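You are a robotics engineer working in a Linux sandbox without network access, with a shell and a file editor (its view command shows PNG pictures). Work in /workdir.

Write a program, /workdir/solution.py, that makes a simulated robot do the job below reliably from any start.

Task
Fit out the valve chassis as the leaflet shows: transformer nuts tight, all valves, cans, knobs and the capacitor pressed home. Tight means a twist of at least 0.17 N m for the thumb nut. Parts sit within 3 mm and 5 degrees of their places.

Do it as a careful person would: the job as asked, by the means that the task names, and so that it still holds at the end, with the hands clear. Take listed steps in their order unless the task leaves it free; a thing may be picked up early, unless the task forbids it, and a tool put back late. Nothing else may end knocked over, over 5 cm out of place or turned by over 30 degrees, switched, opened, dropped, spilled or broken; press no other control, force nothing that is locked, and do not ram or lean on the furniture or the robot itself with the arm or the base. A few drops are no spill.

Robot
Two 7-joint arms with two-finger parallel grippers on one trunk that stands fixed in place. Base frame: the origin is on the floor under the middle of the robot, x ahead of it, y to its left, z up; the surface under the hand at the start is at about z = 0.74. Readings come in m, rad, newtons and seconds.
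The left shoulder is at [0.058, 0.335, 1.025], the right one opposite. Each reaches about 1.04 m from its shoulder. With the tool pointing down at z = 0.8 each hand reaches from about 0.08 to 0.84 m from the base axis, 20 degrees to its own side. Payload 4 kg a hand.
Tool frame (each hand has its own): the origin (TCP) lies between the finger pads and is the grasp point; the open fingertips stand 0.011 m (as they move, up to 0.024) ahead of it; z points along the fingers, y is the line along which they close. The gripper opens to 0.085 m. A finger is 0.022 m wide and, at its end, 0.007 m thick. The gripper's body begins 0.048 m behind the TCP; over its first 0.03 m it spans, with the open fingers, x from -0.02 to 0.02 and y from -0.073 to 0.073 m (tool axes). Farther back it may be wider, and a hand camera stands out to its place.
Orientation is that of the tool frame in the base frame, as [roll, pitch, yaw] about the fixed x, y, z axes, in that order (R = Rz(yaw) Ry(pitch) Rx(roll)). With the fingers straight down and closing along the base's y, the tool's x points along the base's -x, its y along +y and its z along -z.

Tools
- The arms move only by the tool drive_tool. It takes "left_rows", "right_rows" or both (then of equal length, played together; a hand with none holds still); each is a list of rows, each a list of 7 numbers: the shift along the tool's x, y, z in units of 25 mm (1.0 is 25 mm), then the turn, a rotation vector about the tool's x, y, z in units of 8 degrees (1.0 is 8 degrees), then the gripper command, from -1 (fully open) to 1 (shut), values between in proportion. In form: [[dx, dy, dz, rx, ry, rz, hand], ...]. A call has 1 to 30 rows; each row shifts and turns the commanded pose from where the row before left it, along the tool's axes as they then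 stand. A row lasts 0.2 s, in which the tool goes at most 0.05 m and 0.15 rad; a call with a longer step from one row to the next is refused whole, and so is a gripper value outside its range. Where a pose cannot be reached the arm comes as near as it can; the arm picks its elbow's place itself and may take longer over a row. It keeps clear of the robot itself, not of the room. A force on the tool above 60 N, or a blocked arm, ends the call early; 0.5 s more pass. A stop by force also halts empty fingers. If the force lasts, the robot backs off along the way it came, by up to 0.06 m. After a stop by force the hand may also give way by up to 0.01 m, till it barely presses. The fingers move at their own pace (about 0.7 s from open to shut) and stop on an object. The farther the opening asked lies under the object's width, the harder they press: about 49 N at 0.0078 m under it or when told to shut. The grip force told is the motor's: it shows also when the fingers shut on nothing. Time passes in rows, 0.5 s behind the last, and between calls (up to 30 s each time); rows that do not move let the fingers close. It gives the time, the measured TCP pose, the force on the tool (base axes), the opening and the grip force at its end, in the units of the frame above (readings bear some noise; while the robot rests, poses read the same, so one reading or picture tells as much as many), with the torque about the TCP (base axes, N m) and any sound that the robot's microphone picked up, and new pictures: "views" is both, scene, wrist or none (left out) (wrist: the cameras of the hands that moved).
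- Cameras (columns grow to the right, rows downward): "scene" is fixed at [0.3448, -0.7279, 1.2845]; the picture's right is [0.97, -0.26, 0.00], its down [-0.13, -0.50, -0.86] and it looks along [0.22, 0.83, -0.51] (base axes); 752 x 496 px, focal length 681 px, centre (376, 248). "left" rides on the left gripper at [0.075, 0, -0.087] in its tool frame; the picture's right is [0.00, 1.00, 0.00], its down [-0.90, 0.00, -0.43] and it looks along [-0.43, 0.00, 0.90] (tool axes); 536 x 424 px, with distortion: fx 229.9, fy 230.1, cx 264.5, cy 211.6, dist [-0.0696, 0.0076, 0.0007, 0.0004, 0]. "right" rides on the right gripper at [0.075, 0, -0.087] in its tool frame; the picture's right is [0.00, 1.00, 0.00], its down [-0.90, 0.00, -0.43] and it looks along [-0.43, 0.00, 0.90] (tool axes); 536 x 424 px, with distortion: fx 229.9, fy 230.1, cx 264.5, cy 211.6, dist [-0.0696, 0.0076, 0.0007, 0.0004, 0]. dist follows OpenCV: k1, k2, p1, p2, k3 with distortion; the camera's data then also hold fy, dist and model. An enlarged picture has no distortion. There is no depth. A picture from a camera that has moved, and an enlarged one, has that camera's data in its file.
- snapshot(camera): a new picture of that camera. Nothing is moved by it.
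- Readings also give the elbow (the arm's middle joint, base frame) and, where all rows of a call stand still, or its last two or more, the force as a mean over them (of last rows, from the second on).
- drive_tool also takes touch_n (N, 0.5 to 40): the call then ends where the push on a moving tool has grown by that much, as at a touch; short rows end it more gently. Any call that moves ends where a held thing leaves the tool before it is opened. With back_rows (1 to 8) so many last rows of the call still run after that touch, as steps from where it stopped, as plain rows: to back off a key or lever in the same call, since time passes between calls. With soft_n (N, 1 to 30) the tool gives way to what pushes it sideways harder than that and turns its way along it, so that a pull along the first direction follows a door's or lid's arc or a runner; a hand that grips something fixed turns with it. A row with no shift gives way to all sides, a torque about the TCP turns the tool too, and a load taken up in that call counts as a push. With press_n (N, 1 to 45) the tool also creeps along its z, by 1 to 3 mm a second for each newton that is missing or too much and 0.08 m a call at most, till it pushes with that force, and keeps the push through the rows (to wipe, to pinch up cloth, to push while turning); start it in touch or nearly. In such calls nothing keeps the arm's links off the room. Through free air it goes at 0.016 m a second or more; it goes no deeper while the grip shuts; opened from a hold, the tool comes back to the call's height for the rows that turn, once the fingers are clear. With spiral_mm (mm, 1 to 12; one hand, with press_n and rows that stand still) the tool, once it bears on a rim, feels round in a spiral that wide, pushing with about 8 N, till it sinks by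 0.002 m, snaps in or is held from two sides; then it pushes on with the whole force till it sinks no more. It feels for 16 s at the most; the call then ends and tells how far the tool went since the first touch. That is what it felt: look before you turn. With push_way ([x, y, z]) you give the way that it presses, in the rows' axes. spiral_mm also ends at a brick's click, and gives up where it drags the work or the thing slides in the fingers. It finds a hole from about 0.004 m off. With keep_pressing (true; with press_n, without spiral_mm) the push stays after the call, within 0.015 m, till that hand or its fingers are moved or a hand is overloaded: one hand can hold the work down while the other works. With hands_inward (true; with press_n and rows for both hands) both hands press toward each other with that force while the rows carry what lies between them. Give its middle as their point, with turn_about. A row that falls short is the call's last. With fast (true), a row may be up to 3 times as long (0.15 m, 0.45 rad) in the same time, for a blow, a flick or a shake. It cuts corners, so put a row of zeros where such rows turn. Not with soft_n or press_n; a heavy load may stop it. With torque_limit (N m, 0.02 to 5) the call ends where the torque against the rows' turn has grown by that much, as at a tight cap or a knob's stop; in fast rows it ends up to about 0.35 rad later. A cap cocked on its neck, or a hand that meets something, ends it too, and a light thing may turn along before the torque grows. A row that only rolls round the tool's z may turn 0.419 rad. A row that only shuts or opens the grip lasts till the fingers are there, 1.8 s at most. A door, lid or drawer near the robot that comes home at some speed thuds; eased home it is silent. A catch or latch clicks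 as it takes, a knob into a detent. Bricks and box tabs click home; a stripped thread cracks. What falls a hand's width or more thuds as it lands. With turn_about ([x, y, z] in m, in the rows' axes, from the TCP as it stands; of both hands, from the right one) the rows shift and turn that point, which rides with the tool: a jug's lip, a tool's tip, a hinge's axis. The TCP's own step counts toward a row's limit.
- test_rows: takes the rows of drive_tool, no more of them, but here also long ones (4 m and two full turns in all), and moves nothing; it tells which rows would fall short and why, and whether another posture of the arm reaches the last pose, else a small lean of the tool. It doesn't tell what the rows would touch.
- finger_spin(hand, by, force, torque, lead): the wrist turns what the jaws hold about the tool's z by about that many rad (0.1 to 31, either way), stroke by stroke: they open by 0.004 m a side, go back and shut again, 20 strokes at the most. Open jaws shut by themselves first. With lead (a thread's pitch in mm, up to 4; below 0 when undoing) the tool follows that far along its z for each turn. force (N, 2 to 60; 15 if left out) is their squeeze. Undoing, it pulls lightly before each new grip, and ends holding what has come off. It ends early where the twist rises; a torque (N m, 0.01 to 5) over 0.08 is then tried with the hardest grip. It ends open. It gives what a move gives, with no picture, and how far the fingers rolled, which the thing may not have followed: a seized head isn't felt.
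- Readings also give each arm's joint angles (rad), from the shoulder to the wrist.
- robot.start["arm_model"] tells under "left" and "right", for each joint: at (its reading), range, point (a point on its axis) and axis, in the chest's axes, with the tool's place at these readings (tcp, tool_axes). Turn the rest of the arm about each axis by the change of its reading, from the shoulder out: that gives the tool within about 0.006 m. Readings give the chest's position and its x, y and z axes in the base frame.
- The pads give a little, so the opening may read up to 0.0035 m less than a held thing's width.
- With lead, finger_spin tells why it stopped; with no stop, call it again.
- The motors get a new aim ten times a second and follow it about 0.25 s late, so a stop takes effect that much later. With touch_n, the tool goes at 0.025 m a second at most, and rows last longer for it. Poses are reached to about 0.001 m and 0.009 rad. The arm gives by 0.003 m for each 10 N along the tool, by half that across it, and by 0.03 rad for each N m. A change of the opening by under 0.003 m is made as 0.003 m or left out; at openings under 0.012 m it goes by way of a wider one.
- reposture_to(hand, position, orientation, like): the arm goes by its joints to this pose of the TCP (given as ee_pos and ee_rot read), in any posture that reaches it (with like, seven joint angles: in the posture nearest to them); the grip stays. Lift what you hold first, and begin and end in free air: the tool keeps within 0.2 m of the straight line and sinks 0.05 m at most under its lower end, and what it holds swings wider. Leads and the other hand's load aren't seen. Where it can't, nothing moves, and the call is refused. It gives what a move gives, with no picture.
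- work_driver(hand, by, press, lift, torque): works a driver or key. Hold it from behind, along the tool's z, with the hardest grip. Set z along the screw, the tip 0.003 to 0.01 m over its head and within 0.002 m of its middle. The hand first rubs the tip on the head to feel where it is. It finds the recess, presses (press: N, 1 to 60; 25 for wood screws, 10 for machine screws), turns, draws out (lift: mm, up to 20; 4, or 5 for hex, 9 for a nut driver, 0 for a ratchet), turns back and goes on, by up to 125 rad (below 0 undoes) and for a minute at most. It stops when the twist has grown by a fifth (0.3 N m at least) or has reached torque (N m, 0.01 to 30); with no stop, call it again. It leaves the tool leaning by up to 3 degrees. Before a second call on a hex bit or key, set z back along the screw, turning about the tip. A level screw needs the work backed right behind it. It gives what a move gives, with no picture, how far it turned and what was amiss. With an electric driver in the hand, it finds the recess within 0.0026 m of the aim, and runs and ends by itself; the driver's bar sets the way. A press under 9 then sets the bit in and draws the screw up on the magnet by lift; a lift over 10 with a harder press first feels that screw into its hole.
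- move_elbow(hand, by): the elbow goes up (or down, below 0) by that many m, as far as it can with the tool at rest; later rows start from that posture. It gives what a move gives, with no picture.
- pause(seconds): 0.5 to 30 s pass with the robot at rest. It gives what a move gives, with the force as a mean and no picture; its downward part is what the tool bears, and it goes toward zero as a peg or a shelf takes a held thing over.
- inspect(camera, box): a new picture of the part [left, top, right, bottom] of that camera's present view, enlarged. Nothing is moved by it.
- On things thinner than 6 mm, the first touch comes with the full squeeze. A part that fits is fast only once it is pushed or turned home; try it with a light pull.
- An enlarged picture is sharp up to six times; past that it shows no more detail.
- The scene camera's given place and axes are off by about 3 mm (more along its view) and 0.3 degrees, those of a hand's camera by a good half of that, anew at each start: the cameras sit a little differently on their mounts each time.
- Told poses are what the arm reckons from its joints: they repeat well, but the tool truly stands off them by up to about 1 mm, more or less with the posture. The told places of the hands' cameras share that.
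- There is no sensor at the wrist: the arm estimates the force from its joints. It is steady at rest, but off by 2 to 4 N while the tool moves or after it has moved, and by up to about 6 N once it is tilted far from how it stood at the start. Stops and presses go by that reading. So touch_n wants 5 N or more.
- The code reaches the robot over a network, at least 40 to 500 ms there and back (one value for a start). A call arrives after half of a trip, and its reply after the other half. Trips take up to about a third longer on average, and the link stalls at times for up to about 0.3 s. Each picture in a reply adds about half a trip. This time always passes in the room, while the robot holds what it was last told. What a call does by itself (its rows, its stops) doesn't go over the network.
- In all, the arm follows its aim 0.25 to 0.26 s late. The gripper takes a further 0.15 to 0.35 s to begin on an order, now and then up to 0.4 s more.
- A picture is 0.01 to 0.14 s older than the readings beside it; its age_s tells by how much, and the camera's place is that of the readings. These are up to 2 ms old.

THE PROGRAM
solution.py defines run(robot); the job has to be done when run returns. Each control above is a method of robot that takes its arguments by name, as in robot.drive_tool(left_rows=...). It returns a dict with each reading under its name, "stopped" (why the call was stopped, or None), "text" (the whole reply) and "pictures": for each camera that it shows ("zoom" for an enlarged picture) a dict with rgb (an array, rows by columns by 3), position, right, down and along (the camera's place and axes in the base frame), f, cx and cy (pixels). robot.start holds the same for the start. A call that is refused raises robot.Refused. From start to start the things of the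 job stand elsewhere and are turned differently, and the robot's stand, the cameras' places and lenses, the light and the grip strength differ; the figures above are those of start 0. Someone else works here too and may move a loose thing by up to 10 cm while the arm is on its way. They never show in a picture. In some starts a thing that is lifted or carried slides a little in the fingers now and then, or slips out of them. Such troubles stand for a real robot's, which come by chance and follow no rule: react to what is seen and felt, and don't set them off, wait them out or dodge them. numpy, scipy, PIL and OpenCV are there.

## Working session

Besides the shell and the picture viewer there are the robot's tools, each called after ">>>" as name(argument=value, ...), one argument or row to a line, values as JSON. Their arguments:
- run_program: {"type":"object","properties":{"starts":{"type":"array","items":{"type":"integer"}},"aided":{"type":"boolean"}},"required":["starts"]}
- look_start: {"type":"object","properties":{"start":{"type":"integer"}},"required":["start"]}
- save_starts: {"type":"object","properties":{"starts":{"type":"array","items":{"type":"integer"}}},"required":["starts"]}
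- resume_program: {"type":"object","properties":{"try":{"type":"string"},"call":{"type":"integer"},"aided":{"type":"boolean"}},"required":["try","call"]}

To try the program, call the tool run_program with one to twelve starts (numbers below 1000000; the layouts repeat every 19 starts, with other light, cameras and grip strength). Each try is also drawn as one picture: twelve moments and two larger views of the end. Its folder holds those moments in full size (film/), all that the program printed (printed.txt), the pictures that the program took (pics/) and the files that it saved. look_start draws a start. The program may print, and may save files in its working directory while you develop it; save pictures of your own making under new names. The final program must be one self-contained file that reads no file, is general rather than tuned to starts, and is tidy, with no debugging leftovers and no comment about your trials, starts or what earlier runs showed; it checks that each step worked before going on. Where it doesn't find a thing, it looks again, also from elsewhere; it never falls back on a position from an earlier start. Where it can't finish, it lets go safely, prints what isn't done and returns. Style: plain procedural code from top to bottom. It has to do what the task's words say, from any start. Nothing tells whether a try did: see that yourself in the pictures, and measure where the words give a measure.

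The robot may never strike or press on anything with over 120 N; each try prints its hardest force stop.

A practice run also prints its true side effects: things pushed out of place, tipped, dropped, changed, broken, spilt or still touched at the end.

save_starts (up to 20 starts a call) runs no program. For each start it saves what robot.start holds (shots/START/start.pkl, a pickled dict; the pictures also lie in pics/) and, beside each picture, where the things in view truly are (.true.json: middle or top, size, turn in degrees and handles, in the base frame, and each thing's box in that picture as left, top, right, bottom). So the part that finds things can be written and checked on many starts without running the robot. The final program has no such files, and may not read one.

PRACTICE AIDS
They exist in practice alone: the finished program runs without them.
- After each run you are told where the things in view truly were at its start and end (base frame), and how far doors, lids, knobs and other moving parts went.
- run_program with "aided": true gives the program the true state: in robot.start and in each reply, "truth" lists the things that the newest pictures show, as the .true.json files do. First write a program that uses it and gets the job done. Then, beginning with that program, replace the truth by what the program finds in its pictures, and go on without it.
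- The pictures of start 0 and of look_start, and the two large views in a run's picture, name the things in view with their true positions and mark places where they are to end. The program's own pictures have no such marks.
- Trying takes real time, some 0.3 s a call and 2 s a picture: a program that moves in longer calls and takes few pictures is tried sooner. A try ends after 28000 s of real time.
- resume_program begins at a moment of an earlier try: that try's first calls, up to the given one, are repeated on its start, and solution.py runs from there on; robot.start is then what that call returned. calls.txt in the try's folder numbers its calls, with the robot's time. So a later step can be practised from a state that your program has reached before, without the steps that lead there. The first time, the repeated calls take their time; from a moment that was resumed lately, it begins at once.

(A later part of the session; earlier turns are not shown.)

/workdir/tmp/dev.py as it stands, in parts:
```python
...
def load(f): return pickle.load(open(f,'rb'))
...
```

View /workdir/tmp/m.png

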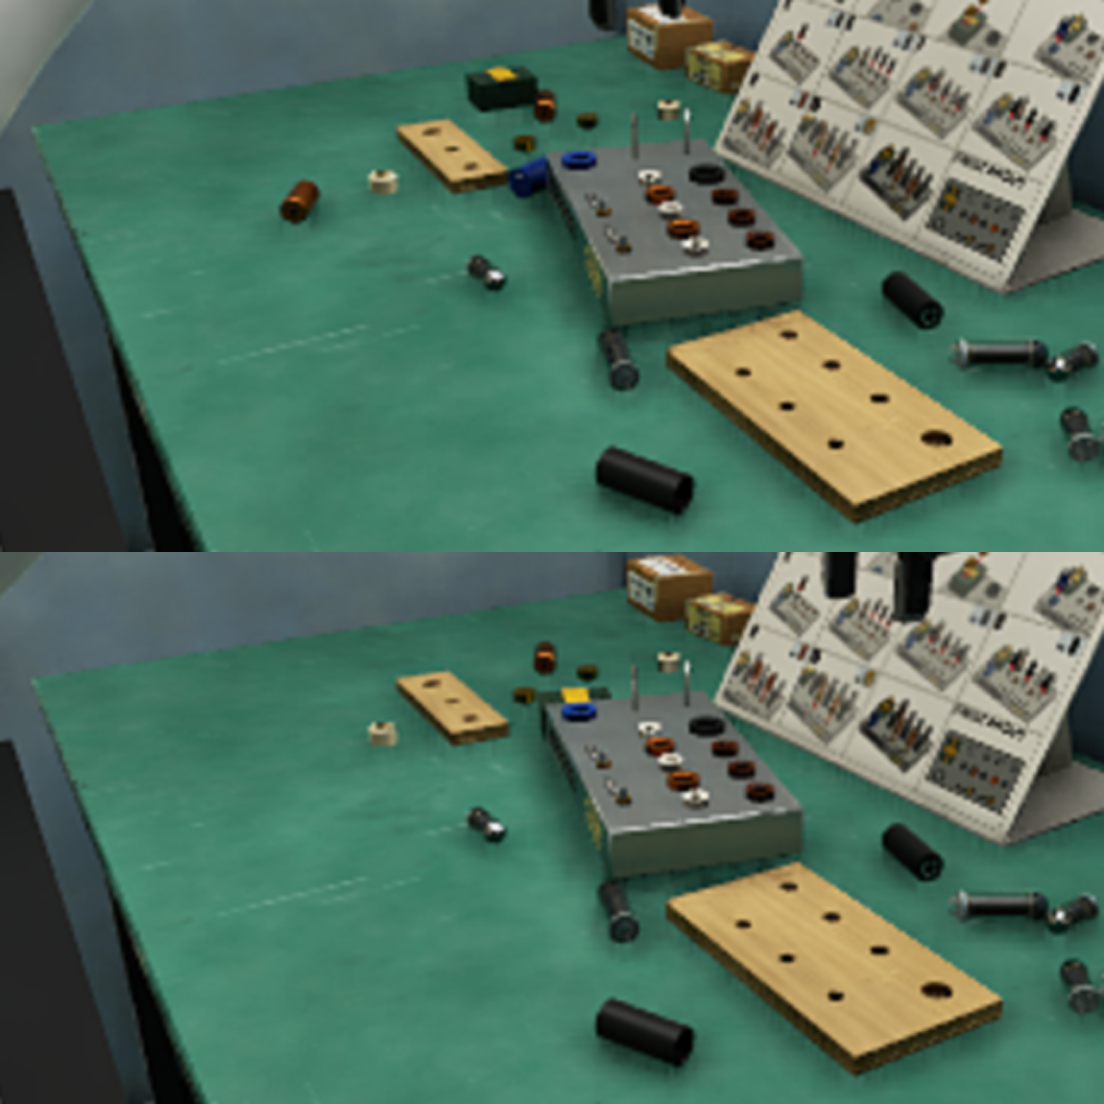

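```bash
cd /workdir && cat src/70_act.py
```

```text
# ---------------------------------------------------------------- handling parts

def heard(job, sound):
    return sound in job.now.get("heard", "")


def close_on(job, hand, width):
    """Shut the jaws. Tells whether they hold something of this width; if not, they open again and back off."""
    if -0.0033 < set_grip(job, hand, 0.0) - width < 0.06 * width:
        return True
    let_go(job, hand, max(width + 0.01 - job.now[hand + "_width"], 0.006))
    glide(job, hand, backed_off(job.aim[hand], 0.05))
    return False


def feel_toward(job, hand, goal):
    """Go gently to a pose; if something is in the way, back out."""
    start = job.aim[hand]
    if glide(job, hand, goal, touch_n=10) and apart(job.aim[hand], goal)[0] > 0.004:
        glide(job, hand, start)
        raise Trouble("something is in the way of the fingers")


def take_hold(job, hand, part, rest):
    """Note how a part sits in the jaws, and how it would rest if it were put down."""
    job.hold[hand] = hold_of(part, pose_of(job, hand))
    job.hold[hand].rest = rest


def lift(job, hand, part):
    """Raise the part in the jaws, gently. Tells whether it came up, and goes back if it proves to be fast."""
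    start, most = job.aim[hand], 20 if part.kind == "transformer" else 9
    if glide(job, hand, within_reach(hand, shifted(start, 0.025 * UP), part.kind), touch_n=most):
        glide(job, hand, start)
        return False
    job.failed_grasps.pop()
    return True


def settle_grasp(job, plan, place):
    """Look at a part from above its grasp and choose the grasp again, till the choice or what is seen stays the same.

    It gives the last plan, with the hand over that grasp."""
    part = plan.part
    ends_unknown = place and is_lying(part) and not SHAPES[part.kind].dome
    for looks in range(5):
        job.opening[plan.hand], centre, axis = plan.way.opening, part.centre, part.axes[:, 2]
        if ends_unknown:
            look_at_end(job, plan.hand, part)
        else:
            send(job, plan.hand, plan.hover)
            look_closely(job, plan.hand, part)
        ends_unknown, earlier, plan = False, plan, plan_pick(job, part, place)
        if plan.cost == np.inf:
            job.failed_grasps.append(earlier.way.pose)
            raise Trouble(f"there is no room for the fingers round the {part.kind}")
        if alike(job.aim[plan.hand], plan.hover, 0.025, 0.3):
            return plan
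        if looks >= 2 and np.linalg.norm(part.centre - centre) < 0.004 and part.axes[:, 2] @ axis > 0.99:
            job.opening[plan.hand] = plan.way.opening
            send(job, plan.hand, plan.hover)
            return plan
    job.failed_grasps.append(plan.way.pose)
    raise Trouble(f"the {part.kind} looks different each time")


def pick(job, plan, place):
    """Take a part, by the grasp that proves best from near by. Gives the plan that was followed."""
    plan = settle_grasp(job, plan, place)
    hand, part, pose = plan.hand, plan.part, plan.way.pose
    job.opening[hand] = plan.way.opening
    job.failed_grasps.append(pose)
    glide(job, hand, backed_off(pose, 0.035))
    feel_toward(job, hand, pose)
    if not close_on(job, hand, plan.way.width):
        job.ghosts.append(part)
        raise Trouble(f"the jaws did not close on a {part.kind}")
    job.loose = [other for other in job.loose if other is not part]
    take_hold(job, hand, part, tipped(plan.hold) if capsized(part) else carried(plan.hold, pose).axes)
    return plan


def nudge(job, part):
    """Draw a hemmed-in part toward the open, with the shut fingertips lightly on top of it."""
    hand, pose, shift = plan_nudge(job, part)
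    job.opening[hand] = 0.0
    send(job, hand, shifted(pose, 0.06 * UP))
    if glide(job, hand, shifted(pose, -0.008 * UP), touch_n=6) and height_above(job, hand, pose) < 0.008:
        touching = shifted(job.aim[hand], -0.003 * UP)
        drive(job, {hand: [touching] + line_to(touching, shifted(touching, shift), 0.004)}, soft_n=12)
    withdraw(job, hand, 0.05)


def put_aside(job, hand, pickers):
    """Set the held part down on the bench."""
    hold, pose = job.hold[hand], plan_aside(job, hand, pickers)
    send(job, hand, shifted(pose, 0.03 * UP))
    glide(job, hand, shifted(pose, -0.012 * UP), touch_n=7)
    let_go(job, hand, 0.014)
    job.loose.append(carried(hold, pose))
    withdraw(job, hand, 0.05)


def hand_over(job, giver, receiving):
    """The other hand takes the part over its top. Both pairs of jaws centre it, one across the other."""
    taker, model = OTHER[giver], SHAPES[receiving.kind]
    giving, taking, waiting = plan_handover(job, giver, receiving)
    job.opening[taker] = 2 * model.radius + 0.028
    travel(job, {giver: giving, taker: waiting})
    feel_toward(job, taker, taking)
    if not close_on(job, taker, 2 * model.radius):
        raise Trouble(f"the other hand did not get hold of the {receiving.kind}")
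    take_hold(job, taker, carried(job.hold[giver], pose_of(job, giver)), np.eye(3))
    let_go(job, giver, 0.02)
    glide(job, giver, backed_off(giving, 0.06))


# ---------------------------------------------------------------- fitting parts

def approach(job, hand, place):
    """Carry the held part over its place and measure the chassis from there. Gives the pose that brings it home.

    If too little of the chassis shows there, the other hand looks for it."""
    hold = job.hold[hand]
    rise = hover_rise(job, hold.kind, place) * UP
    for looked_round in (False, True):
        angle = best_placing(job, hand, hold, place)[1]
        if angle is None:
            raise Trouble(f"the place of the {hold.kind} is out of reach")
        planned = carrying(hold, spot_on(job.chassis, *place), job.chassis.axes @ yawed(angle))
        send(job, hand, within_reach(hand, shifted(planned, rise)))
        view = look(job, hand, spot_on(job.chassis, *place[:2], PLATE), zoom=1.15)
        part = carried(hold, pose_of(job, hand))
        if hold.kind in CANS and not top_shows(view, part):
            swap_ends(hold)
            hold.rest = hold.rest @ HALF_TURN
            raise Trouble(f"the {hold.kind} is held the wrong way up")
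        if fit_chassis(job, [view], 0.008, [part]) >= 2 or looked_round:
            break
        find_chassis_again(job, OTHER[hand])
    home = carrying(hold, spot_on(job.chassis, *place), job.chassis.axes @ yawed(angle))
    glide(job, hand, within_reach(hand, shifted(home, rise)))
    return home


def height_above(job, hand, home):
    return job.now[hand + "_ee_pos"][2] - home[0][2]


def lower(job, hand, home, entry, force):
    """Go down till the part, which may first touch `entry` above its home, bears on something."""
    glide(job, hand, within_reach(hand, shifted(home, (entry + 0.012) * UP)))
    glide(job, hand, shifted(home, -0.012 * UP), touch_n=force)


def push(job, hand, way, force, rows, **options):
    """Press with this force. Unless the call ends in a stop, the arm's aim is left beyond the tool by its give."""
    start = job.aim[hand]
    stopped = drive(job, {hand: [start] * rows}, press_n=force, push_way=(way @ start[1]).tolist(), **options)
    job.give = way * (0.0 if stopped else max(job.now[hand + "_force"][2], 0) / ARM_STIFFNESS)


def press(job, hand, force, rows=5, slant=PRESS_SLANT):
    """Press down, slanting toward the shoulder against the arm's outward give. Tells whether something snapped in.

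    It eases off at the end, so that the arm won't spring forward when the jaws open."""
    way = unit(slant * unit((SHOULDER[hand] - job.aim[hand][0]) * [1, 1, 0]) - UP)
    push(job, hand, way, force, rows)
    snapped = heard(job, "snap")
    push(job, hand, way, 8, 3)
    return snapped or heard(job, "snap")


def release(job, hand):
    """Let go of a part that was pressed. The sideways load that leaves the tool tells how far aside its aim lies."""
    loaded = np.array(job.now[hand + "_force"])
    let_go(job, hand, 0.008)
    if job.give.any():
        job.give[:2] = 0.7 * job.give[:2] - (loaded - job.now[hand + "_force"])[:2] / SIDE_STIFFNESS


def withdraw(job, hand, rise):
    """Go straight up from where the tool stands."""
    start = pose_of(job, hand)
    job.aim[hand], job.give = shifted(job.aim[hand], job.give), np.zeros(3)
    drive(job, {hand: [start] + line_to(start, within_reach(hand, shifted(start, rise * UP)), 0.025)})
    job.aim[hand] = pose_of(job, hand)


def drop_over_stud(job, hand, home, entry, seated, force):
    """Lower a part over its stud, and feel round for the stud if the part stops more than `seated` above its home.

    A part that has slid down in the jaws stays higher, but once on the stud it no longer wanders with the spiral."""
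    lower(job, hand, home, entry, force)
    if height_above(job, hand, home) > seated:
        touching = pose_of(job, hand)
        push(job, hand, -UP, 10, 3, spiral_mm=3)
        wandered = not job.now["stopped"] and apart(touching, pose_of(job, hand))[0] > 0.0016
        if height_above(job, hand, home) > seated + (0.002 if wandered else 0.006):
            raise Trouble(f"the {job.hold[hand].kind} does not go over its stud")


def seat_transformer(job, hand, home):
    drop_over_stud(job, hand, home, 0.046, 0.012, 12)
    let_go(job, hand, 0.01)


def set_nut_on(job, hand, home):
    """Set the nut on its stud and run it down."""
    drop_over_stud(job, hand, home, 0.011, 0.0072, 6)
    nut = carried(job.hold[hand], pose_of(job, hand))
    let_go(job, hand, 0.008)
    withdraw(job, hand, 0.003)
    job.turned = 0.0
    tighten(job, hand, nut.centre, home[1])


def tighten(job, hand, centre, axes):
    """Take a nut on its stud by its upper part, and turn it till it has run down the thread and is tight."""
    height = TABLE + 0.0906 + tip_ahead(0.025)
    feel_toward(job, hand, (np.array([*centre[:2], height]), axes))
    for _ in range(6):
        job.now = job.robot.finger_spin(hand=hand, by=20, force=15, torque=0.25, lead=0.8)
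        job.aim[hand], job.opening[hand] = pose_of(job, hand), job.now[hand + "_width"]
        job.turned += job.now["fingers rolled"]
        stop = job.now["stopped"] or ""
        if "nothing" in stop or job.opening[hand] < 0.028:
            break
        if "twist" in stop and job.turned > 15:
            return
        if "twist" in stop:
            job.now = job.robot.finger_spin(hand=hand, by=-3, force=30)
            job.aim[hand] = pose_of(job, hand)
        elif job.aim[hand][0][2] < height - 0.0045:
            glide(job, hand, shifted(job.aim[hand], (height - 0.004 - job.aim[hand][0][2]) * UP))
    let_go(job, hand, 0.034 - job.now[hand + "_width"])
    raise Trouble("the nut did not run down its stud")


def press_harder(job, hand, home):
    """Press a part that stands in its socket for longer and, if need be, with more force than the jaws can hold.

    A valve then slides up in them till the palm bears on its dome; a flat top is pressed with the fingertips."""
    part = carried(job.hold[hand], home)
    model = SHAPES[part.kind]
    if press(job, hand, GRIP_SHARE * job.now[hand + "_grip_force"], rows=10):
        return release(job, hand)
    if not model.dome:
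        on_top = part.centre + model.length / 2 * UP - home[1] @ lowest_tip(home[1]), home[1]
        release(job, hand)
        withdraw(job, hand, 0.02 - height_above(job, hand, on_top))
        set_grip(job, hand, 0.0)
        lower(job, hand, on_top, 0.002, 6)
        if height_above(job, hand, on_top) < -0.008:
            raise Trouble(f"the {part.kind} did not stay in its socket")
    slant = PRESS_SLANT / 2 if model.dome else PRESS_SLANT
    if not heard(job, "snap") and not press(job, hand, 45, rows=15, slant=slant):
        raise Trouble(f"the {part.kind} does not snap in")
    if model.dome:
        release(job, hand)


def press_home(job, hand, home):
    """Press the held part in. If it doesn't snap in, try all round, and press harder where it is in its socket."""
    hold, heights = job.hold[hand], []
    entry = {"screening can": 0.054, "knob": 0.011}.get(hold.kind, 0.0065)
    offsets = [np.zeros(3)] + [0.0022 * heading(angle) for angle in np.radians([0, 180, 60, 240, 120, 300])]
    offsets += [far * offset for far in (2, 3) for offset in offsets[1:3]]
    for offset in offsets * 2:
        goal = shifted(home, home[1] @ offset * [1, 1, 0])
        lower(job, hand, goal, entry, 6)
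        if hold.kind == "screening can" and 0.009 < height_above(job, hand, home) < 0.03:
            push(job, hand, -UP, 12, 5)
        touched, force = height_above(job, hand, home), GRIP_SHARE * job.now[hand + "_grip_force"]
        if touched < 0.03 and (heard(job, "snap") or press(job, hand, force)):
            return release(job, hand)
        heights.append(height_above(job, hand, home))
        sank = heights[-1] < max(0.001, min(max(touched, *heights[-3:]) - 0.0023, 0.011))
        lowest = len(heights) >= len(offsets) and heights[-1] < min(min(heights) + 0.0006, max(heights) - 0.001)
        if touched < 0.03 and (sank or lowest or hold.kind == "screening can"):
            return press_harder(job, hand, goal)
        if len(heights) == len(offsets) and (np.ptp(heights) < 0.001 or min(heights) > 0.03):
            break
        withdraw(job, hand, 0.01)
    raise Trouble(f"the {hold.kind} does not find its socket")


def finish_in_place(job, hand, part, kind, place):
    """A part that is fast at its place is pressed as far home as it goes; a nut has caught its thread."""
    try:
        if part.kind != kind or np.linalg.norm(part.centre - spot_on(job.chassis, *place)) > 0.012:
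            raise Trouble(f"the {part.kind} does not come up")
        if kind == "nut":
            let_go(job, hand, 0.008)
            tighten(job, hand, part.centre, tool_axes(job.aim[hand][1][:, 0], -UP))
        else:
            with suppress(Trouble):
                press_harder(job, hand, job.aim[hand])
    finally:
        if job.hold[hand]:
            release(job, hand)
        withdraw(job, hand, 0.06)
    job.fitted.append((kind, place))


def install(job, hand, place):
    """Bring the held part to its place and make it fast there."""
    kind = job.hold[hand].kind
    home = approach(job, hand, place)
    try:
        {"transformer": seat_transformer, "nut": set_nut_on}.get(kind, press_home)(job, hand, home)
    finally:
        withdraw(job, hand, max(hover_rise(job, kind, place) - height_above(job, hand, home), 0.01))
    if heard(job, "pop"):
        raise Trouble(f"the {kind} came out again")
    job.fitted.append((kind, place))
```

```bash
cd /workdir && awk '$4!="inspect"' runs/054_start459/calls.txt | sed -n 55,215p | awk '{printf "%s:%s:%s  ", $1,$2,substr($4,1,2)} NR%12==0{print ""}'; echo; python3 - <<'EOF'
import glob,json,numpy as np
d='runs/054_start459'
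calls=[l.split() for l in open(d+'/calls.txt')]
ins=[c for c in calls if c[3]=='inspect']
fs=sorted(glob.glob(d+'/pics/*_zoom.json'),key=lambda f:int(f.split('/')[-1].split('_')[0]))
print(len(ins),len(fs))
prev=None
for c,f in zip(ins,fs):
    n=int(c[0])
    if n>330: break
    j=json.load(open(f))
    if j['f']>300: print(n,c[1],f.split('/')[-1][:3],np.round(j['position'],3),round(j['f']))
EOF
```

```text
100:327.9:fi  101:328.8:dr  102:392.6:fi  103:393.8:dr  104:396.6:dr  106:398.9:dr  107:401.2:dr  108:402.7:dr  109:404.0:dr  110:405.1:dr  111:408.8:dr  114:411.2:mo  
115:413.7:dr  118:416.7:dr  121:419.7:dr  124:422.7:dr  127:425.6:dr  130:428.8:dr  133:431.7:dr  136:434.6:dr  139:459.6:dr  141:462.5:dr  142:464.6:dr  143:466.0:dr  
144:467.9:dr  145:470.2:dr  146:473.9:dr  149:477.0:dr  152:479.3:dr  155:481.6:dr  158:483.9:dr  161:486.8:dr  164:489.9:dr  167:492.8:dr  170:495.5:dr  173:525.5:dr  
175:528.5:mo  176:530.6:dr  178:533.2:dr  179:535.5:dr  180:537.0:dr  181:539.1:dr  182:542.5:dr  183:547.1:dr  186:550.3:dr  189:552.2:dr  192:555.1:dr  195:557.8:dr  
198:559.9:dr  201:563.0:dr  204:566.1:dr  207:568.4:dr  210:596.8:dr  212:599.8:dr  214:601.6:dr  215:604.6:dr  216:605.9:dr  217:607.8:dr  218:611.0:dr  219:613.6:dr  
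220:615.1:dr  221:616.6:dr  222:618.8:mo  223:622.7:dr  226:626.0:dr  229:628.2:dr  232:630.3:dr  235:633.2:dr  238:635.3:dr  241:638.4:dr  244:641.3:dr  247:643.5:dr  
250:671.0:dr  252:673.4:dr  253:675.7:dr  254:677.0:dr  255:679.6:dr  256:681.5:dr  257:685.3:dr  260:687.7:dr  263:690.6:dr  266:692.7:dr  269:695.7:dr  272:697.9:dr  
275:701.0:dr  278:703.9:dr  281:706.9:dr  284:734.7:dr  286:736.3:dr  287:738.4:dr  288:739.9:dr  289:741.9:dr  290:746.8:dr  291:749.3:dr  292:750.5:dr  293:752.0:dr  
294:755.8:dr  297:758.2:dr  300:761.1:dr  303:763.9:dr  306:766.8:dr  309:769.7:dr  312:772.0:dr  315:775.3:dr  318:778.2:dr  321:810.0:dr  323:813.9:dr  325:816.0:dr  
326:818.0:dr  327:819.5:dr  328:821.4:dr  329:825.5:dr  330:827.9:dr  331:829.3:dr  332:830.9:dr  333:835.1:dr  336:837.6:mo  337:840.3:dr  340:842.6:dr  343:845.5:dr  
346:848.4:dr  349:850.7:dr  352:853.8:dr  355:856.7:dr  358:859.6:dr  361:891.6:dr  363:893.4:dr  364:895.5:dr  365:897.0:dr  366:899.1:dr  367:901.4:dr  369:902.6:dr  
370:903.5:dr  371:905.3:dr  372:906.6:dr  373:907.7:dr  374:908.6:dr  375:971.7:fi  376:1044.3:fi  377:1045.2:dr  378:1093.8:fi  379:1095.1:dr  380:1099.5:dr  383:1102.6:dr  
386:1105.6:dr  389:1107.8:dr  392:1110.8:dr  395:1113.1:dr  398:1116.3:dr  401:1119.2:dr  404:1121.8:dr  407:1149.4:dr  410:1151.8:dr  413:1154.7:dr  416:1156.8:dr  419:1158.8:dr  
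422:1161.7:dr  425:1164.7:dr  428:1167.9:dr  431:1170.7:dr  434:1199.8:dr  
381 381
3 8.7 004 [0.456 0.572 1.097] 427
4 9.0 005 [ 0.454 -0.025  1.098] 427
6 11.8 007 [0.659 0.565 1.097] 427
7 12.1 008 [ 0.658 -0.032  1.099] 427
9 13.9 011 [0.776 0.538 1.096] 427
10 14.2 012 [ 0.778 -0.066  1.098] 427
12 16.7 014 [0.82  0.35  1.098] 427
13 17.0 015 [ 0.774 -0.256  1.098] 427
15 19.7 018 [0.663 0.35  1.096] 427
16 20.0 019 [ 0.662 -0.244  1.098] 427
18 21.8 021 [0.506 0.353 1.088] 428
19 22.1 022 [ 0.503 -0.231  1.09 ] 427
21 24.9 025 [0.497 0.11  1.089] 427
22 25.2 026 [ 0.503 -0.475  1.09 ] 427
24 27.8 028 [0.661 0.136 1.097] 427
25 28.1 029 [ 0.662 -0.459  1.098] 427
27 30.7 032 [0.776 0.161 1.096] 427
28 31.0 033 [ 0.776 -0.445  1.097] 427
30 40.1 036 [0.631 0.081 1.049] 427
32 46.9 039 [0.604 0.027 1.049] 427
34 51.7 041 [ 0.611 -0.021  1.054] 427
36 58.4 044 [ 0.639 -0.076  1.054] 427
38 85.5 047 [0.767 0.463 0.92 ] 439
45 101.0 056 [0.501 0.504 1.097] 427
46 101.3 057 [ 0.498 -0.09   1.098] 427
48 104.1 059 [0.7   0.502 1.099] 427
49 104.4 060 [ 0.701 -0.095  1.1  ] 427
51 106.8 063 [0.815 0.481 1.098] 427
52 107.1 064 [ 0.817 -0.123  1.099] 428
54 109.7 066 [0.816 0.293 1.096] 427
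55 110.0 067 [ 0.815 -0.311  1.099] 427
57 112.5 070 [0.703 0.287 1.097] 427
58 112.8 071 [ 0.702 -0.309  1.099] 428
60 115.4 073 [0.546 0.28  1.09 ] 427
61 115.7 074 [ 0.546 -0.305  1.09 ] 427
63 118.4 077 [0.497 0.068 1.097] 427
64 118.7 078 [ 0.499 -0.527  1.098] 427
66 121.5 080 [0.699 0.072 1.098] 427
67 121.9 081 [ 0.699 -0.525  1.099] 427
69 123.7 083 [0.817 0.102 1.097] 427
70 124.0 084 [ 0.816 -0.5    1.098] 427
72 157.2 087 [0.681 0.265 0.916] 439
85 182.7 102 [0.619 0.228 0.917] 439
105 396.8 127 [0.784 0.273 0.918] 439
112 409.0 134 [0.462 0.597 1.089] 427
113 409.3 135 [0.42  0.021 1.096] 427
116 413.9 139 [0.628 0.567 1.097] 427
117 414.2 140 [0.626 0.012 1.097] 427
119 416.9 142 [0.788 0.55  1.1  ] 427
120 417.2 143 [ 0.749 -0.028  1.097] 427
122 419.9 145 [0.788 0.39  1.1  ] 427
123 420.2 146 [ 0.789 -0.209  1.1  ] 427
125 422.9 148 [0.632 0.394 1.097] 427
126 423.2 149 [ 0.631 -0.203  1.098] 428
128 425.8 151 [0.517 0.411 1.076] 427
129 426.1 152 [ 0.471 -0.181  1.091] 427
131 428.9 154 [0.469 0.156 1.09 ] 427
132 429.3 155 [ 0.516 -0.439  1.077] 427
134 431.8 157 [0.632 0.179 1.096] 427
135 432.1 158 [ 0.632 -0.416  1.098] 427
137 434.8 160 [0.788 0.189 1.101] 427
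138 435.1 161 [ 0.789 -0.41   1.1  ] 427
140 459.8 164 [0.849 0.36  0.933] 439
147 474.1 171 [0.457 0.571 1.098] 427
148 474.4 172 [ 0.454 -0.024  1.099] 427
150 477.2 174 [0.66  0.565 1.098] 427
151 477.5 175 [ 0.658 -0.032  1.099] 427
153 479.5 177 [0.777 0.539 1.097] 427
154 479.8 178 [ 0.778 -0.066  1.098] 427
156 481.8 180 [0.818 0.35  1.1  ] 427
157 482.1 181 [ 0.775 -0.256  1.098] 427
159 484.1 184 [0.662 0.352 1.098] 427
160 484.4 185 [ 0.662 -0.244  1.098] 427
162 487.0 187 [0.508 0.354 1.089] 428
163 487.3 188 [ 0.504 -0.231  1.09 ] 427
165 490.1 190 [0.498 0.111 1.089] 427
166 490.4 191 [ 0.502 -0.475  1.09 ] 427
168 492.9 193 [0.662 0.138 1.097] 427
169 493.3 194 [ 0.661 -0.461  1.099] 427
171 495.7 196 [0.775 0.16  1.098] 427
172 496.0 197 [ 0.775 -0.444  1.098] 427
174 525.7 200 [0.706 0.402 0.966] 426
177 530.8 203 [0.814 0.241 0.918] 439
184 547.3 210 [0.5   0.506 1.097] 427
185 547.6 211 [ 0.498 -0.089  1.097] 427
187 550.5 213 [0.7   0.5   1.097] 427
188 550.8 214 [ 0.7   -0.096  1.098] 427
190 552.4 216 [0.816 0.481 1.096] 427
191 552.7 217 [ 0.817 -0.124  1.098] 427
193 555.3 220 [0.815 0.293 1.096] 427
194 555.6 221 [ 0.815 -0.311  1.098] 427
196 558.0 223 [0.703 0.285 1.097] 427
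197 558.2 224 [ 0.702 -0.309  1.098] 428
199 560.1 226 [0.545 0.28  1.089] 427
200 560.4 227 [ 0.545 -0.305  1.091] 428
202 563.2 229 [0.497 0.068 1.097] 427
203 563.5 230 [ 0.5   -0.527  1.098] 427
205 566.3 232 [0.699 0.072 1.097] 427
206 566.6 233 [ 0.7   -0.524  1.1  ] 427
208 568.5 235 [0.817 0.102 1.097] 427
209 568.8 236 [ 0.814 -0.501  1.099] 427
211 597.0 239 [0.826 0.318 0.966] 438
213 600.0 241 [0.792 0.352 0.919] 439
224 622.9 252 [0.461 0.597 1.087] 427
225 623.2 253 [0.421 0.019 1.098] 428
227 626.2 255 [0.63  0.566 1.096] 427
228 626.5 256 [0.626 0.012 1.098] 427
230 628.4 258 [0.789 0.55  1.098] 427
231 628.7 260 [ 0.748 -0.029  1.098] 427
233 630.5 262 [0.789 0.389 1.1  ] 427
234 630.8 263 [ 0.788 -0.211  1.102] 427
236 633.4 265 [0.633 0.395 1.096] 427
237 633.7 266 [ 0.632 -0.2    1.098] 427
239 635.5 268 [0.516 0.411 1.076] 428
240 635.8 269 [ 0.471 -0.18   1.09 ] 427
242 638.6 271 [0.469 0.155 1.089] 427
243 638.9 272 [ 0.515 -0.437  1.078] 427
245 641.5 274 [0.631 0.179 1.098] 427
246 641.8 275 [ 0.631 -0.418  1.099] 427
248 643.7 277 [0.789 0.191 1.1  ] 427
249 644.0 278 [ 0.789 -0.411  1.101] 427
251 671.2 281 [0.768 0.411 0.919] 439
258 685.4 288 [0.458 0.571 1.098] 428
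259 685.7 289 [ 0.455 -0.025  1.098] 427
261 687.9 291 [0.661 0.565 1.097] 427
262 688.2 292 [ 0.659 -0.032  1.098] 427
264 690.8 294 [0.776 0.537 1.098] 427
265 691.1 295 [ 0.778 -0.067  1.098] 427
267 692.9 297 [0.819 0.349 1.1  ] 427
268 693.2 298 [ 0.775 -0.256  1.098] 427
270 695.9 300 [0.663 0.351 1.098] 427
271 696.1 301 [ 0.664 -0.244  1.097] 427
273 698.1 303 [0.506 0.354 1.089] 427
274 698.4 304 [ 0.504 -0.231  1.09 ] 428
276 701.2 306 [0.497 0.112 1.089] 427
277 701.5 307 [ 0.502 -0.477  1.09 ] 427
279 704.1 309 [0.66  0.134 1.098] 427
280 704.4 310 [ 0.661 -0.459  1.099] 427
282 707.1 313 [0.775 0.16  1.098] 427
283 707.4 314 [ 0.776 -0.444  1.097] 427
285 734.9 316 [0.673 0.367 0.927] 439
295 756.0 327 [0.5   0.504 1.099] 427
296 756.3 328 [ 0.498 -0.09   1.098] 427
298 758.4 330 [0.702 0.499 1.097] 427
299 758.7 331 [ 0.7   -0.096  1.097] 427
301 761.2 333 [0.816 0.48  1.097] 427
302 761.5 334 [ 0.817 -0.123  1.098] 427
304 764.1 336 [0.815 0.293 1.097] 427
305 764.4 337 [ 0.815 -0.312  1.098] 427
307 767.0 339 [0.703 0.286 1.097] 427
308 767.3 340 [ 0.703 -0.309  1.098] 427
310 769.9 342 [0.545 0.28  1.09 ] 427
311 770.1 343 [ 0.546 -0.306  1.09 ] 427
313 772.2 345 [0.496 0.067 1.097] 427
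314 772.5 346 [ 0.5   -0.528  1.098] 427
316 775.5 348 [0.699 0.073 1.098] 427
317 775.8 349 [ 0.701 -0.523  1.099] 427
319 778.4 351 [0.817 0.104 1.097] 427
320 778.7 352 [ 0.816 -0.502  1.098] 427
322 810.2 355 [0.693 0.245 0.968] 430
324 814.0 357 [0.699 0.379 0.937] 439
```

```bash
cd /workdir && sed -n '/^def untangle/,$p' src/20_arm.py; cat src/90_run.py | sed -n '1,/^def run(/p'; cat exp/cfg.json; cat exp/dev.py | head -120
```

```text
def untangle(job, hand):
    """Bring an arm whose shoulder or wrist has swung over back to its usual posture, in stages, high over the bench."""
    if tangled(job, hand):
        drive(job, {hand: route(job, hand, shifted(parked(job, hand), 0.02 * UP), job.aim[OTHER[hand]])})
    if tangled(job, hand):
        for joints in np.linspace(job.now[hand + "_joint angles"], USUAL_JOINTS, 5)[1:]:
            position, axes = tool_at(job, hand, joints)
            with suppress(job.robot.Refused):
                job.now = job.robot.reposture_to(hand=hand, position=position.tolist(), like=joints.tolist(),
                                                 orientation=Rotation.from_matrix(axes).as_euler("xyz").tolist())
        job.aim[hand] = pose_of(job, hand)


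def raise_elbow(job, hand):
    """Bring the elbow of an empty hand back on top, from where it has swung to in the course of the work."""
    sag = SHOULDER[hand][2] + UPPER_ARM * np.cos(posture(hand, job.aim[hand])[3]) - job.now[hand + "_elbow"][2]
    if sag > 0.02 and not job.hold[hand]:
        with suppress(job.robot.Refused):
            job.now = job.robot.move_elbow(hand=hand, by=float(sag))


def travel(job, goals, slack=0.01):
    """Bring hands to their poses through free air: together, or in the order given where they would meet."""
    for _ in range(3):
        due = [hand for hand, goal in goals.items() if not alike(job.aim[hand], goal, 0.004, 0.03)]
        if not due:
            return
        for hand in due:
            untangle(job, hand)
            raise_elbow(job, hand)
        others = [job.aim[OTHER[due[0]]], goals[due[0]]]
        paths = {hand: route(job, hand, goals[hand], other) for hand, other in zip(due, others)}
        for group in [{hand: paths[hand]} for hand in due] if len(due) == 2 and would_meet(job, paths) else [paths]:
            if drive(job, group):
                raise Trouble("an arm was stopped on its way")
    missed = [goal for hand, goal in goals.items() if apart(job.aim[hand], goal)[0] > slack]
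    if missed:
        job.unreached += missed
        raise Trouble("an arm did not get where it should")


def send(job, hand, goal, slack=0.01):
    """One hand goes to a pose while the other gets out of its way."""
    travel(job, {OTHER[hand]: parked(job, OTHER[hand]), hand: goal}, slack)


def set_grip(job, hand, opening):
    job.opening[hand] = opening
    drive(job, {hand: [job.aim[hand]]})
    return job.now[hand + "_width"]


def let_go(job, hand, slack):
    job.hold[hand] = None
    set_grip(job, hand, min(job.now[hand + "_width"] + slack, FULL_OPEN))


# ---------------------------------------------------------------- the job

def choose_pick(job, kind, place):
    """The easiest part of this kind, or else a neighbour that has to go first; and the place that it is meant for."""
    parts = [part for part in job.loose if part.kind == kind]
    if not parts:
        raise Trouble(f"no loose {kind} is to be seen")
    in_the_way = [part for part in parts if on_chassis(job, part)]
    centres = np.array([part.centre for part in parts])
    neighbours = [other for other in job.loose if other.kind != kind and clearance(centres, solids_of(other)) < 0.06]
    for choice, goal in ((in_the_way, place), (parts, place), (neighbours, None)):
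        hopeful = [part for part in choice
                   if sum(np.linalg.norm(pose[0] - part.centre) < 0.05 for pose in job.failed_grasps) < 3]
        plans = [plan for plan in (plan_pick(job, part, goal) for part in hopeful) if plan.cost < np.inf]
        if plans:
            return min(plans, key=lambda plan: plan.cost), goal
    job.failed_grasps = []
    nudge(job, parts[0])
    raise Trouble(f"the {kind} had to be drawn into the open")


def fit_part(job, kind, place):
    """Fetch a part of this kind, by way of a handier spot if need be, and fit it at its place."""
    for _ in range(5):
        plan = pick(job, *choose_pick(job, kind, place))
        if not lift(job, plan.hand, plan.part):
            return finish_in_place(job, plan.hand, plan.part, kind, place)
        if plan.aside:
            put_aside(job, plan.hand, pickers_for(job, kind, place))
            if capsized(plan.part):
                raise Trouble(f"the {plan.part.kind} had to be tipped over")
            continue
        if plan.receiving:
            hand_over(job, plan.hand, plan.receiving)
        return install(job, OTHER[plan.hand] if plan.receiving else plan.hand, place)
    raise Trouble(f"no grasp brings the {kind} to its place")


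def free_hands(job):
    """Put down whatever the hands still hold."""
    for hand in HANDS:
        if job.hold[hand]:
            put_aside(job, hand, HANDS)


def run(robot):
{"428": {"fitted": 11}, "424": {"steps": [8, 9, 11, 12], "doubted": ["screening can"]}, "426": {"steps": [8, 9, 11, 12], "unpressed": ["screening can", "small valve"]}, "433": {"steps": [8, 10, 11, 13], "unpressed": ["screening can"]}, "430": {"steps": [0, 9, 8, 12, 11], "unpressed": ["screening can"]}, "434": {"steps": [4, 8, 10, 11, 13], "doubted": ["screening can"]}}
# ================= development harness
import os,pickle,time,traceback,json
np.set_printoptions(suppress=True,linewidth=250,precision=4,legacy='1.25')
START=int(os.getcwd().rsplit('start',1)[1].split('_')[0]) if 'start' in os.getcwd() else 0
CFG=json.load(open('/workdir/exp/cfg.json'))
MINE=CFG.get(str(START),CFG.get('all',{}))
if 'steps' in MINE: STEPS=[STEPS[i] for i in MINE['steps']]
if 'weak' in MINE: GRIP_SHARE=MINE['weak']
if 'slant' in MINE: PRESS_SLANT=MINE['slant']
LOG=open('log.txt','w');T0=time.time();JOB=[None]
DROPPED=set();_rs=np.random.RandomState(START);PLAN=[('hand_over' if _rs.rand()<.3 else 'approach',_rs.uniform(.35,1.1)) for _ in range(18)]
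def log(*a): print(*a,file=LOG,flush=True)
BASE={'stopped','text','time_s','truth','pictures','chest position','chest axes'}|{h+k for h in HANDS for k in ('_ee_pos','_ee_rot','_force','_wrist_torque','_width','_grip_force','_joint angles','_elbow')}
class Spy:
    def __init__(s,r): s.r=r;s.start=r.start;s.Refused=r.Refused;s.n=0;s.last=r.start
    def __getattr__(s,name):
        def call(**k):
            fn='>'.join(f.name for f in traceback.extract_stack()[:-1] if f.name in OURS and f.name not in('run','drive','glide','send','fit_part','call','install'))
            job=JOB[0];drop=None
            if name=='drive_tool' and MINE.get('drops') and job and 'travel' in fn and len(job.fitted) not in DROPPED:
                phase,frac=PLAN[len(job.fitted)];h=[h for h in HANDS if job.hold[h] and h+'_rows' in k]
                if h and (phase in fn or 'approach' in fn):
                    h=h[0];DROPPED.add(len(job.fitted));rows=k[h+'_rows'];cut=max(int(frac*len(rows))-2,0);g=1-2*(s.last[h+'_width']+.014)/.085
                    for a in [a for a in k if a.endswith('t_rows')]: k[a]=(k[a]+[[0]*6+k[a][-1][6:]]*4)[:cut+4]
                    k[h+'_rows']=k[h+'_rows'][:cut]+[r[:6]+[max(g,-1)] for r in k[h+'_rows'][cut:]];drop=h;log('--- INJECTED DROP',fn,cut,len(rows))
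            try: r=getattr(s.r,name)(**k);s.n+=1
            except s.Refused as e: log('REFUSED',name,fn,e);raise
            if drop: r['stopped']='the held thing left the tool'
            if name=='inspect':
                pickle.dump(dict(r['pictures']['zoom'],hand=k['camera'],fn=fn),open(f'pic{s.n:03d}.pkl','wb'));log(s.n,fn,'PIC',k['camera']);r.get('truth') and pickle.dump(r['truth'],open(f'truth{s.n:03d}.pkl','wb'));return r
            hs=[h for h in HANDS if h+'_rows' in k or k.get('hand')==h];opt={a:b for a,b in k.items() if 'rows' not in a and a not in('views','push_way','hand')}
            log(s.n,round(r['time_s'],1),fn,name[:5],max([len(k[a]) for a in k if a.endswith('t_rows')]+[0]),opt or '',*[f"{h[0].upper()} {np.array(r[h+'_ee_pos'])} F{r[h+'_force']} w{r[h+'_width']} g{r[h+'_grip_force']} J{np.round(r[h+'_joint angles'],2)}" for h in hs],
                ('STOP '+r['stopped'][-70:]) if r['stopped'] else '',{a:r[a] for a in r if a not in BASE and 'allow' not in a and 'mean' not in a} or '')
            s.last=r;return r
        return call
OURS={n for n,f in list(globals().items()) if callable(f) and getattr(f,'__module__',None)==run.__module__}
def state(job): return {k:v for k,v in job.__dict__.items() if k not in('robot','now')}
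def wrap(name,before=None,after=None):
    f=globals()[name]
    def w(*a,**k):
        if before: before(*a,**k)
        r=f(*a,**k)
        if after: after(r,*a,**k)
        return r
    globals()[name]=w
def brief(p): return f"{p.kind} {p.centre} ax{np.round(p.axes[:,2],2)} fit {p.fit:.2f}"
def b_fit(job,kind,place):
    JOB[0]=job
    log('=== STEP',len(job.fitted),kind,'call',job.robot.n,'real',round(time.time()-T0));d=state(job);d['views']=[];pickle.dump(d,open(f'state{job.robot.n:03d}.pkl','wb'))
wrap('fit_part',b_fit)
def a_survey(r,job):
    log('chassis',job.chassis.centre,np.degrees(turn_vector(job.chassis.axes)[2]),'mount',job.mount,'wall',job.wall,[(f.kind,round(f.fit,2)) for f in job.furniture]);[log('  ',brief(p)) for p in job.loose]
    pickle.dump(state(job),open(f'survey{job.robot.n:03d}.pkl','wb'))
wrap('survey',None,a_survey)
wrap('find_parts',lambda job,views:setattr(job,'views',views))
wrap('look_closely',lambda job,hand,p:log('  before',brief(p)),lambda r,job,hand,p:log('  after ',brief(p)))
wrap('pick',None,lambda p,job,*a:log('  picked',p.hand,'cost',round(p.cost,1),'way',round(p.way.cost,1),'aside',p.aside,'hold',brief(p.hold),'recv',p.receiving and brief(p.receiving)))
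wrap('approach',None,lambda r,job,*a:log('  home',r[0],'chassis',job.chassis.centre,round(np.degrees(turn_vector(job.chassis.axes)[2]),2)))
_Ti=Trouble.__init__
Trouble.__init__=lambda s,m:(log('!!! TROUBLE',m),_Ti(s,m))[1]
if 'load' in MINE:
    _survey=survey
    def survey(job):
        if MINE.get('load'):
            job.__dict__.update(pickle.load(open(MINE.pop('load'),'rb')));job.aim={h:pose_of(job,h) for h in HANDS}
        else: _survey(job)
if MINE.get('capsize'):
    _fp=fit_part;TODO=dict(MINE['capsize']);_bs=base_shows
    def fit_part(job,kind,place):
        global base_shows
        if TODO.get(kind):
            TODO[kind]-=1;parts=[p for p in job.loose if p.kind==kind];p=next((p for p in parts if capsized(p)),parts[0]);p.axes=flipped(p).axes;log('--- CAPSIZING',brief(p))
            job.loose=[q for q in job.loose if q.kind!=kind or q is p];base_shows=lambda *a:not _bs(*a)
        elif kind in TODO and any(capsized(p) or p.axes[2,2]<-.5 for p in job.loose if p.kind==kind): job.loose=[q for q in job.loose if q.kind!=kind or capsized(q) or q.axes[2,2]<-.5]
        try: _fp(job,kind,place)
        finally: base_shows=_bs
if MINE.get('loose'):
    _ph=press_home
    def press_home(job,hand,home):
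        set_grip(job,hand,job.now[hand+'_width']+MINE['loose'])
        if job.now[hand+'_grip_force']<5: log('loose too loose');job.fitted+=STEPS;raise Trouble('test')
        _ph(job,hand,home)
if MINE.get('swing'):
    _sg,_ef=settle_grasp,effort
    def settle_grasp(job,plan,place):
        global effort
        effort=lambda job,hand,*poses:_ef(job,hand,*poses)+3*(len(poses)==3 and alike(job.aim[hand],poses[1],0.025,0.3))
        try: return _sg(job,plan,place)
        finally: effort=_ef
if 'unpressed' in MINE or 'doubted' in MINE:
    _ph2,_sn,_in=press_home,set_nut_on,install;SEEN=set()
    def once(what,job,hand):
        key=len(job.fitted)
        if job.hold[hand].kind in MINE.get(what,[]) and key not in SEEN: SEEN.add(key);log('--- INJECTED',what);return True
    def press_home(job,hand,home):
        if not once('unpressed',job,hand): return _ph2(job,hand,home)
        kind=job.hold[hand].kind;lower(job,hand,home,{"screening can": 0.054, "knob": 0.011}.get(kind, 0.0065),6);let_go(job,hand,.008);raise Trouble('test')
    def set_nut_on(job,hand,home):
        if not once('unpressed',job,hand): return _sn(job,hand,home)
        drop_over_stud(job, hand, home, 0.011, 0.0072, 6);let_go(job,hand,.008);raise Trouble('test')
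    def install(job,hand,place):
        doubt=once('doubted',job,hand);_in(job,hand,place)
        if doubt: job.fitted.pop();raise Trouble('test')
if 'fitted' in MINE:
    _sv=survey
    def survey(job):
        if 'fitted' in MINE: job.fitted=list(STEPS[:MINE.pop('fitted')])
        _sv(job)
_run=run
def run(robot):
    try: _run(Spy(robot))
    except Exception: traceback.print_exc(limit=-4,file=LOG);LOG.flush();raise
    log('END real',round(time.time()-T0))
```

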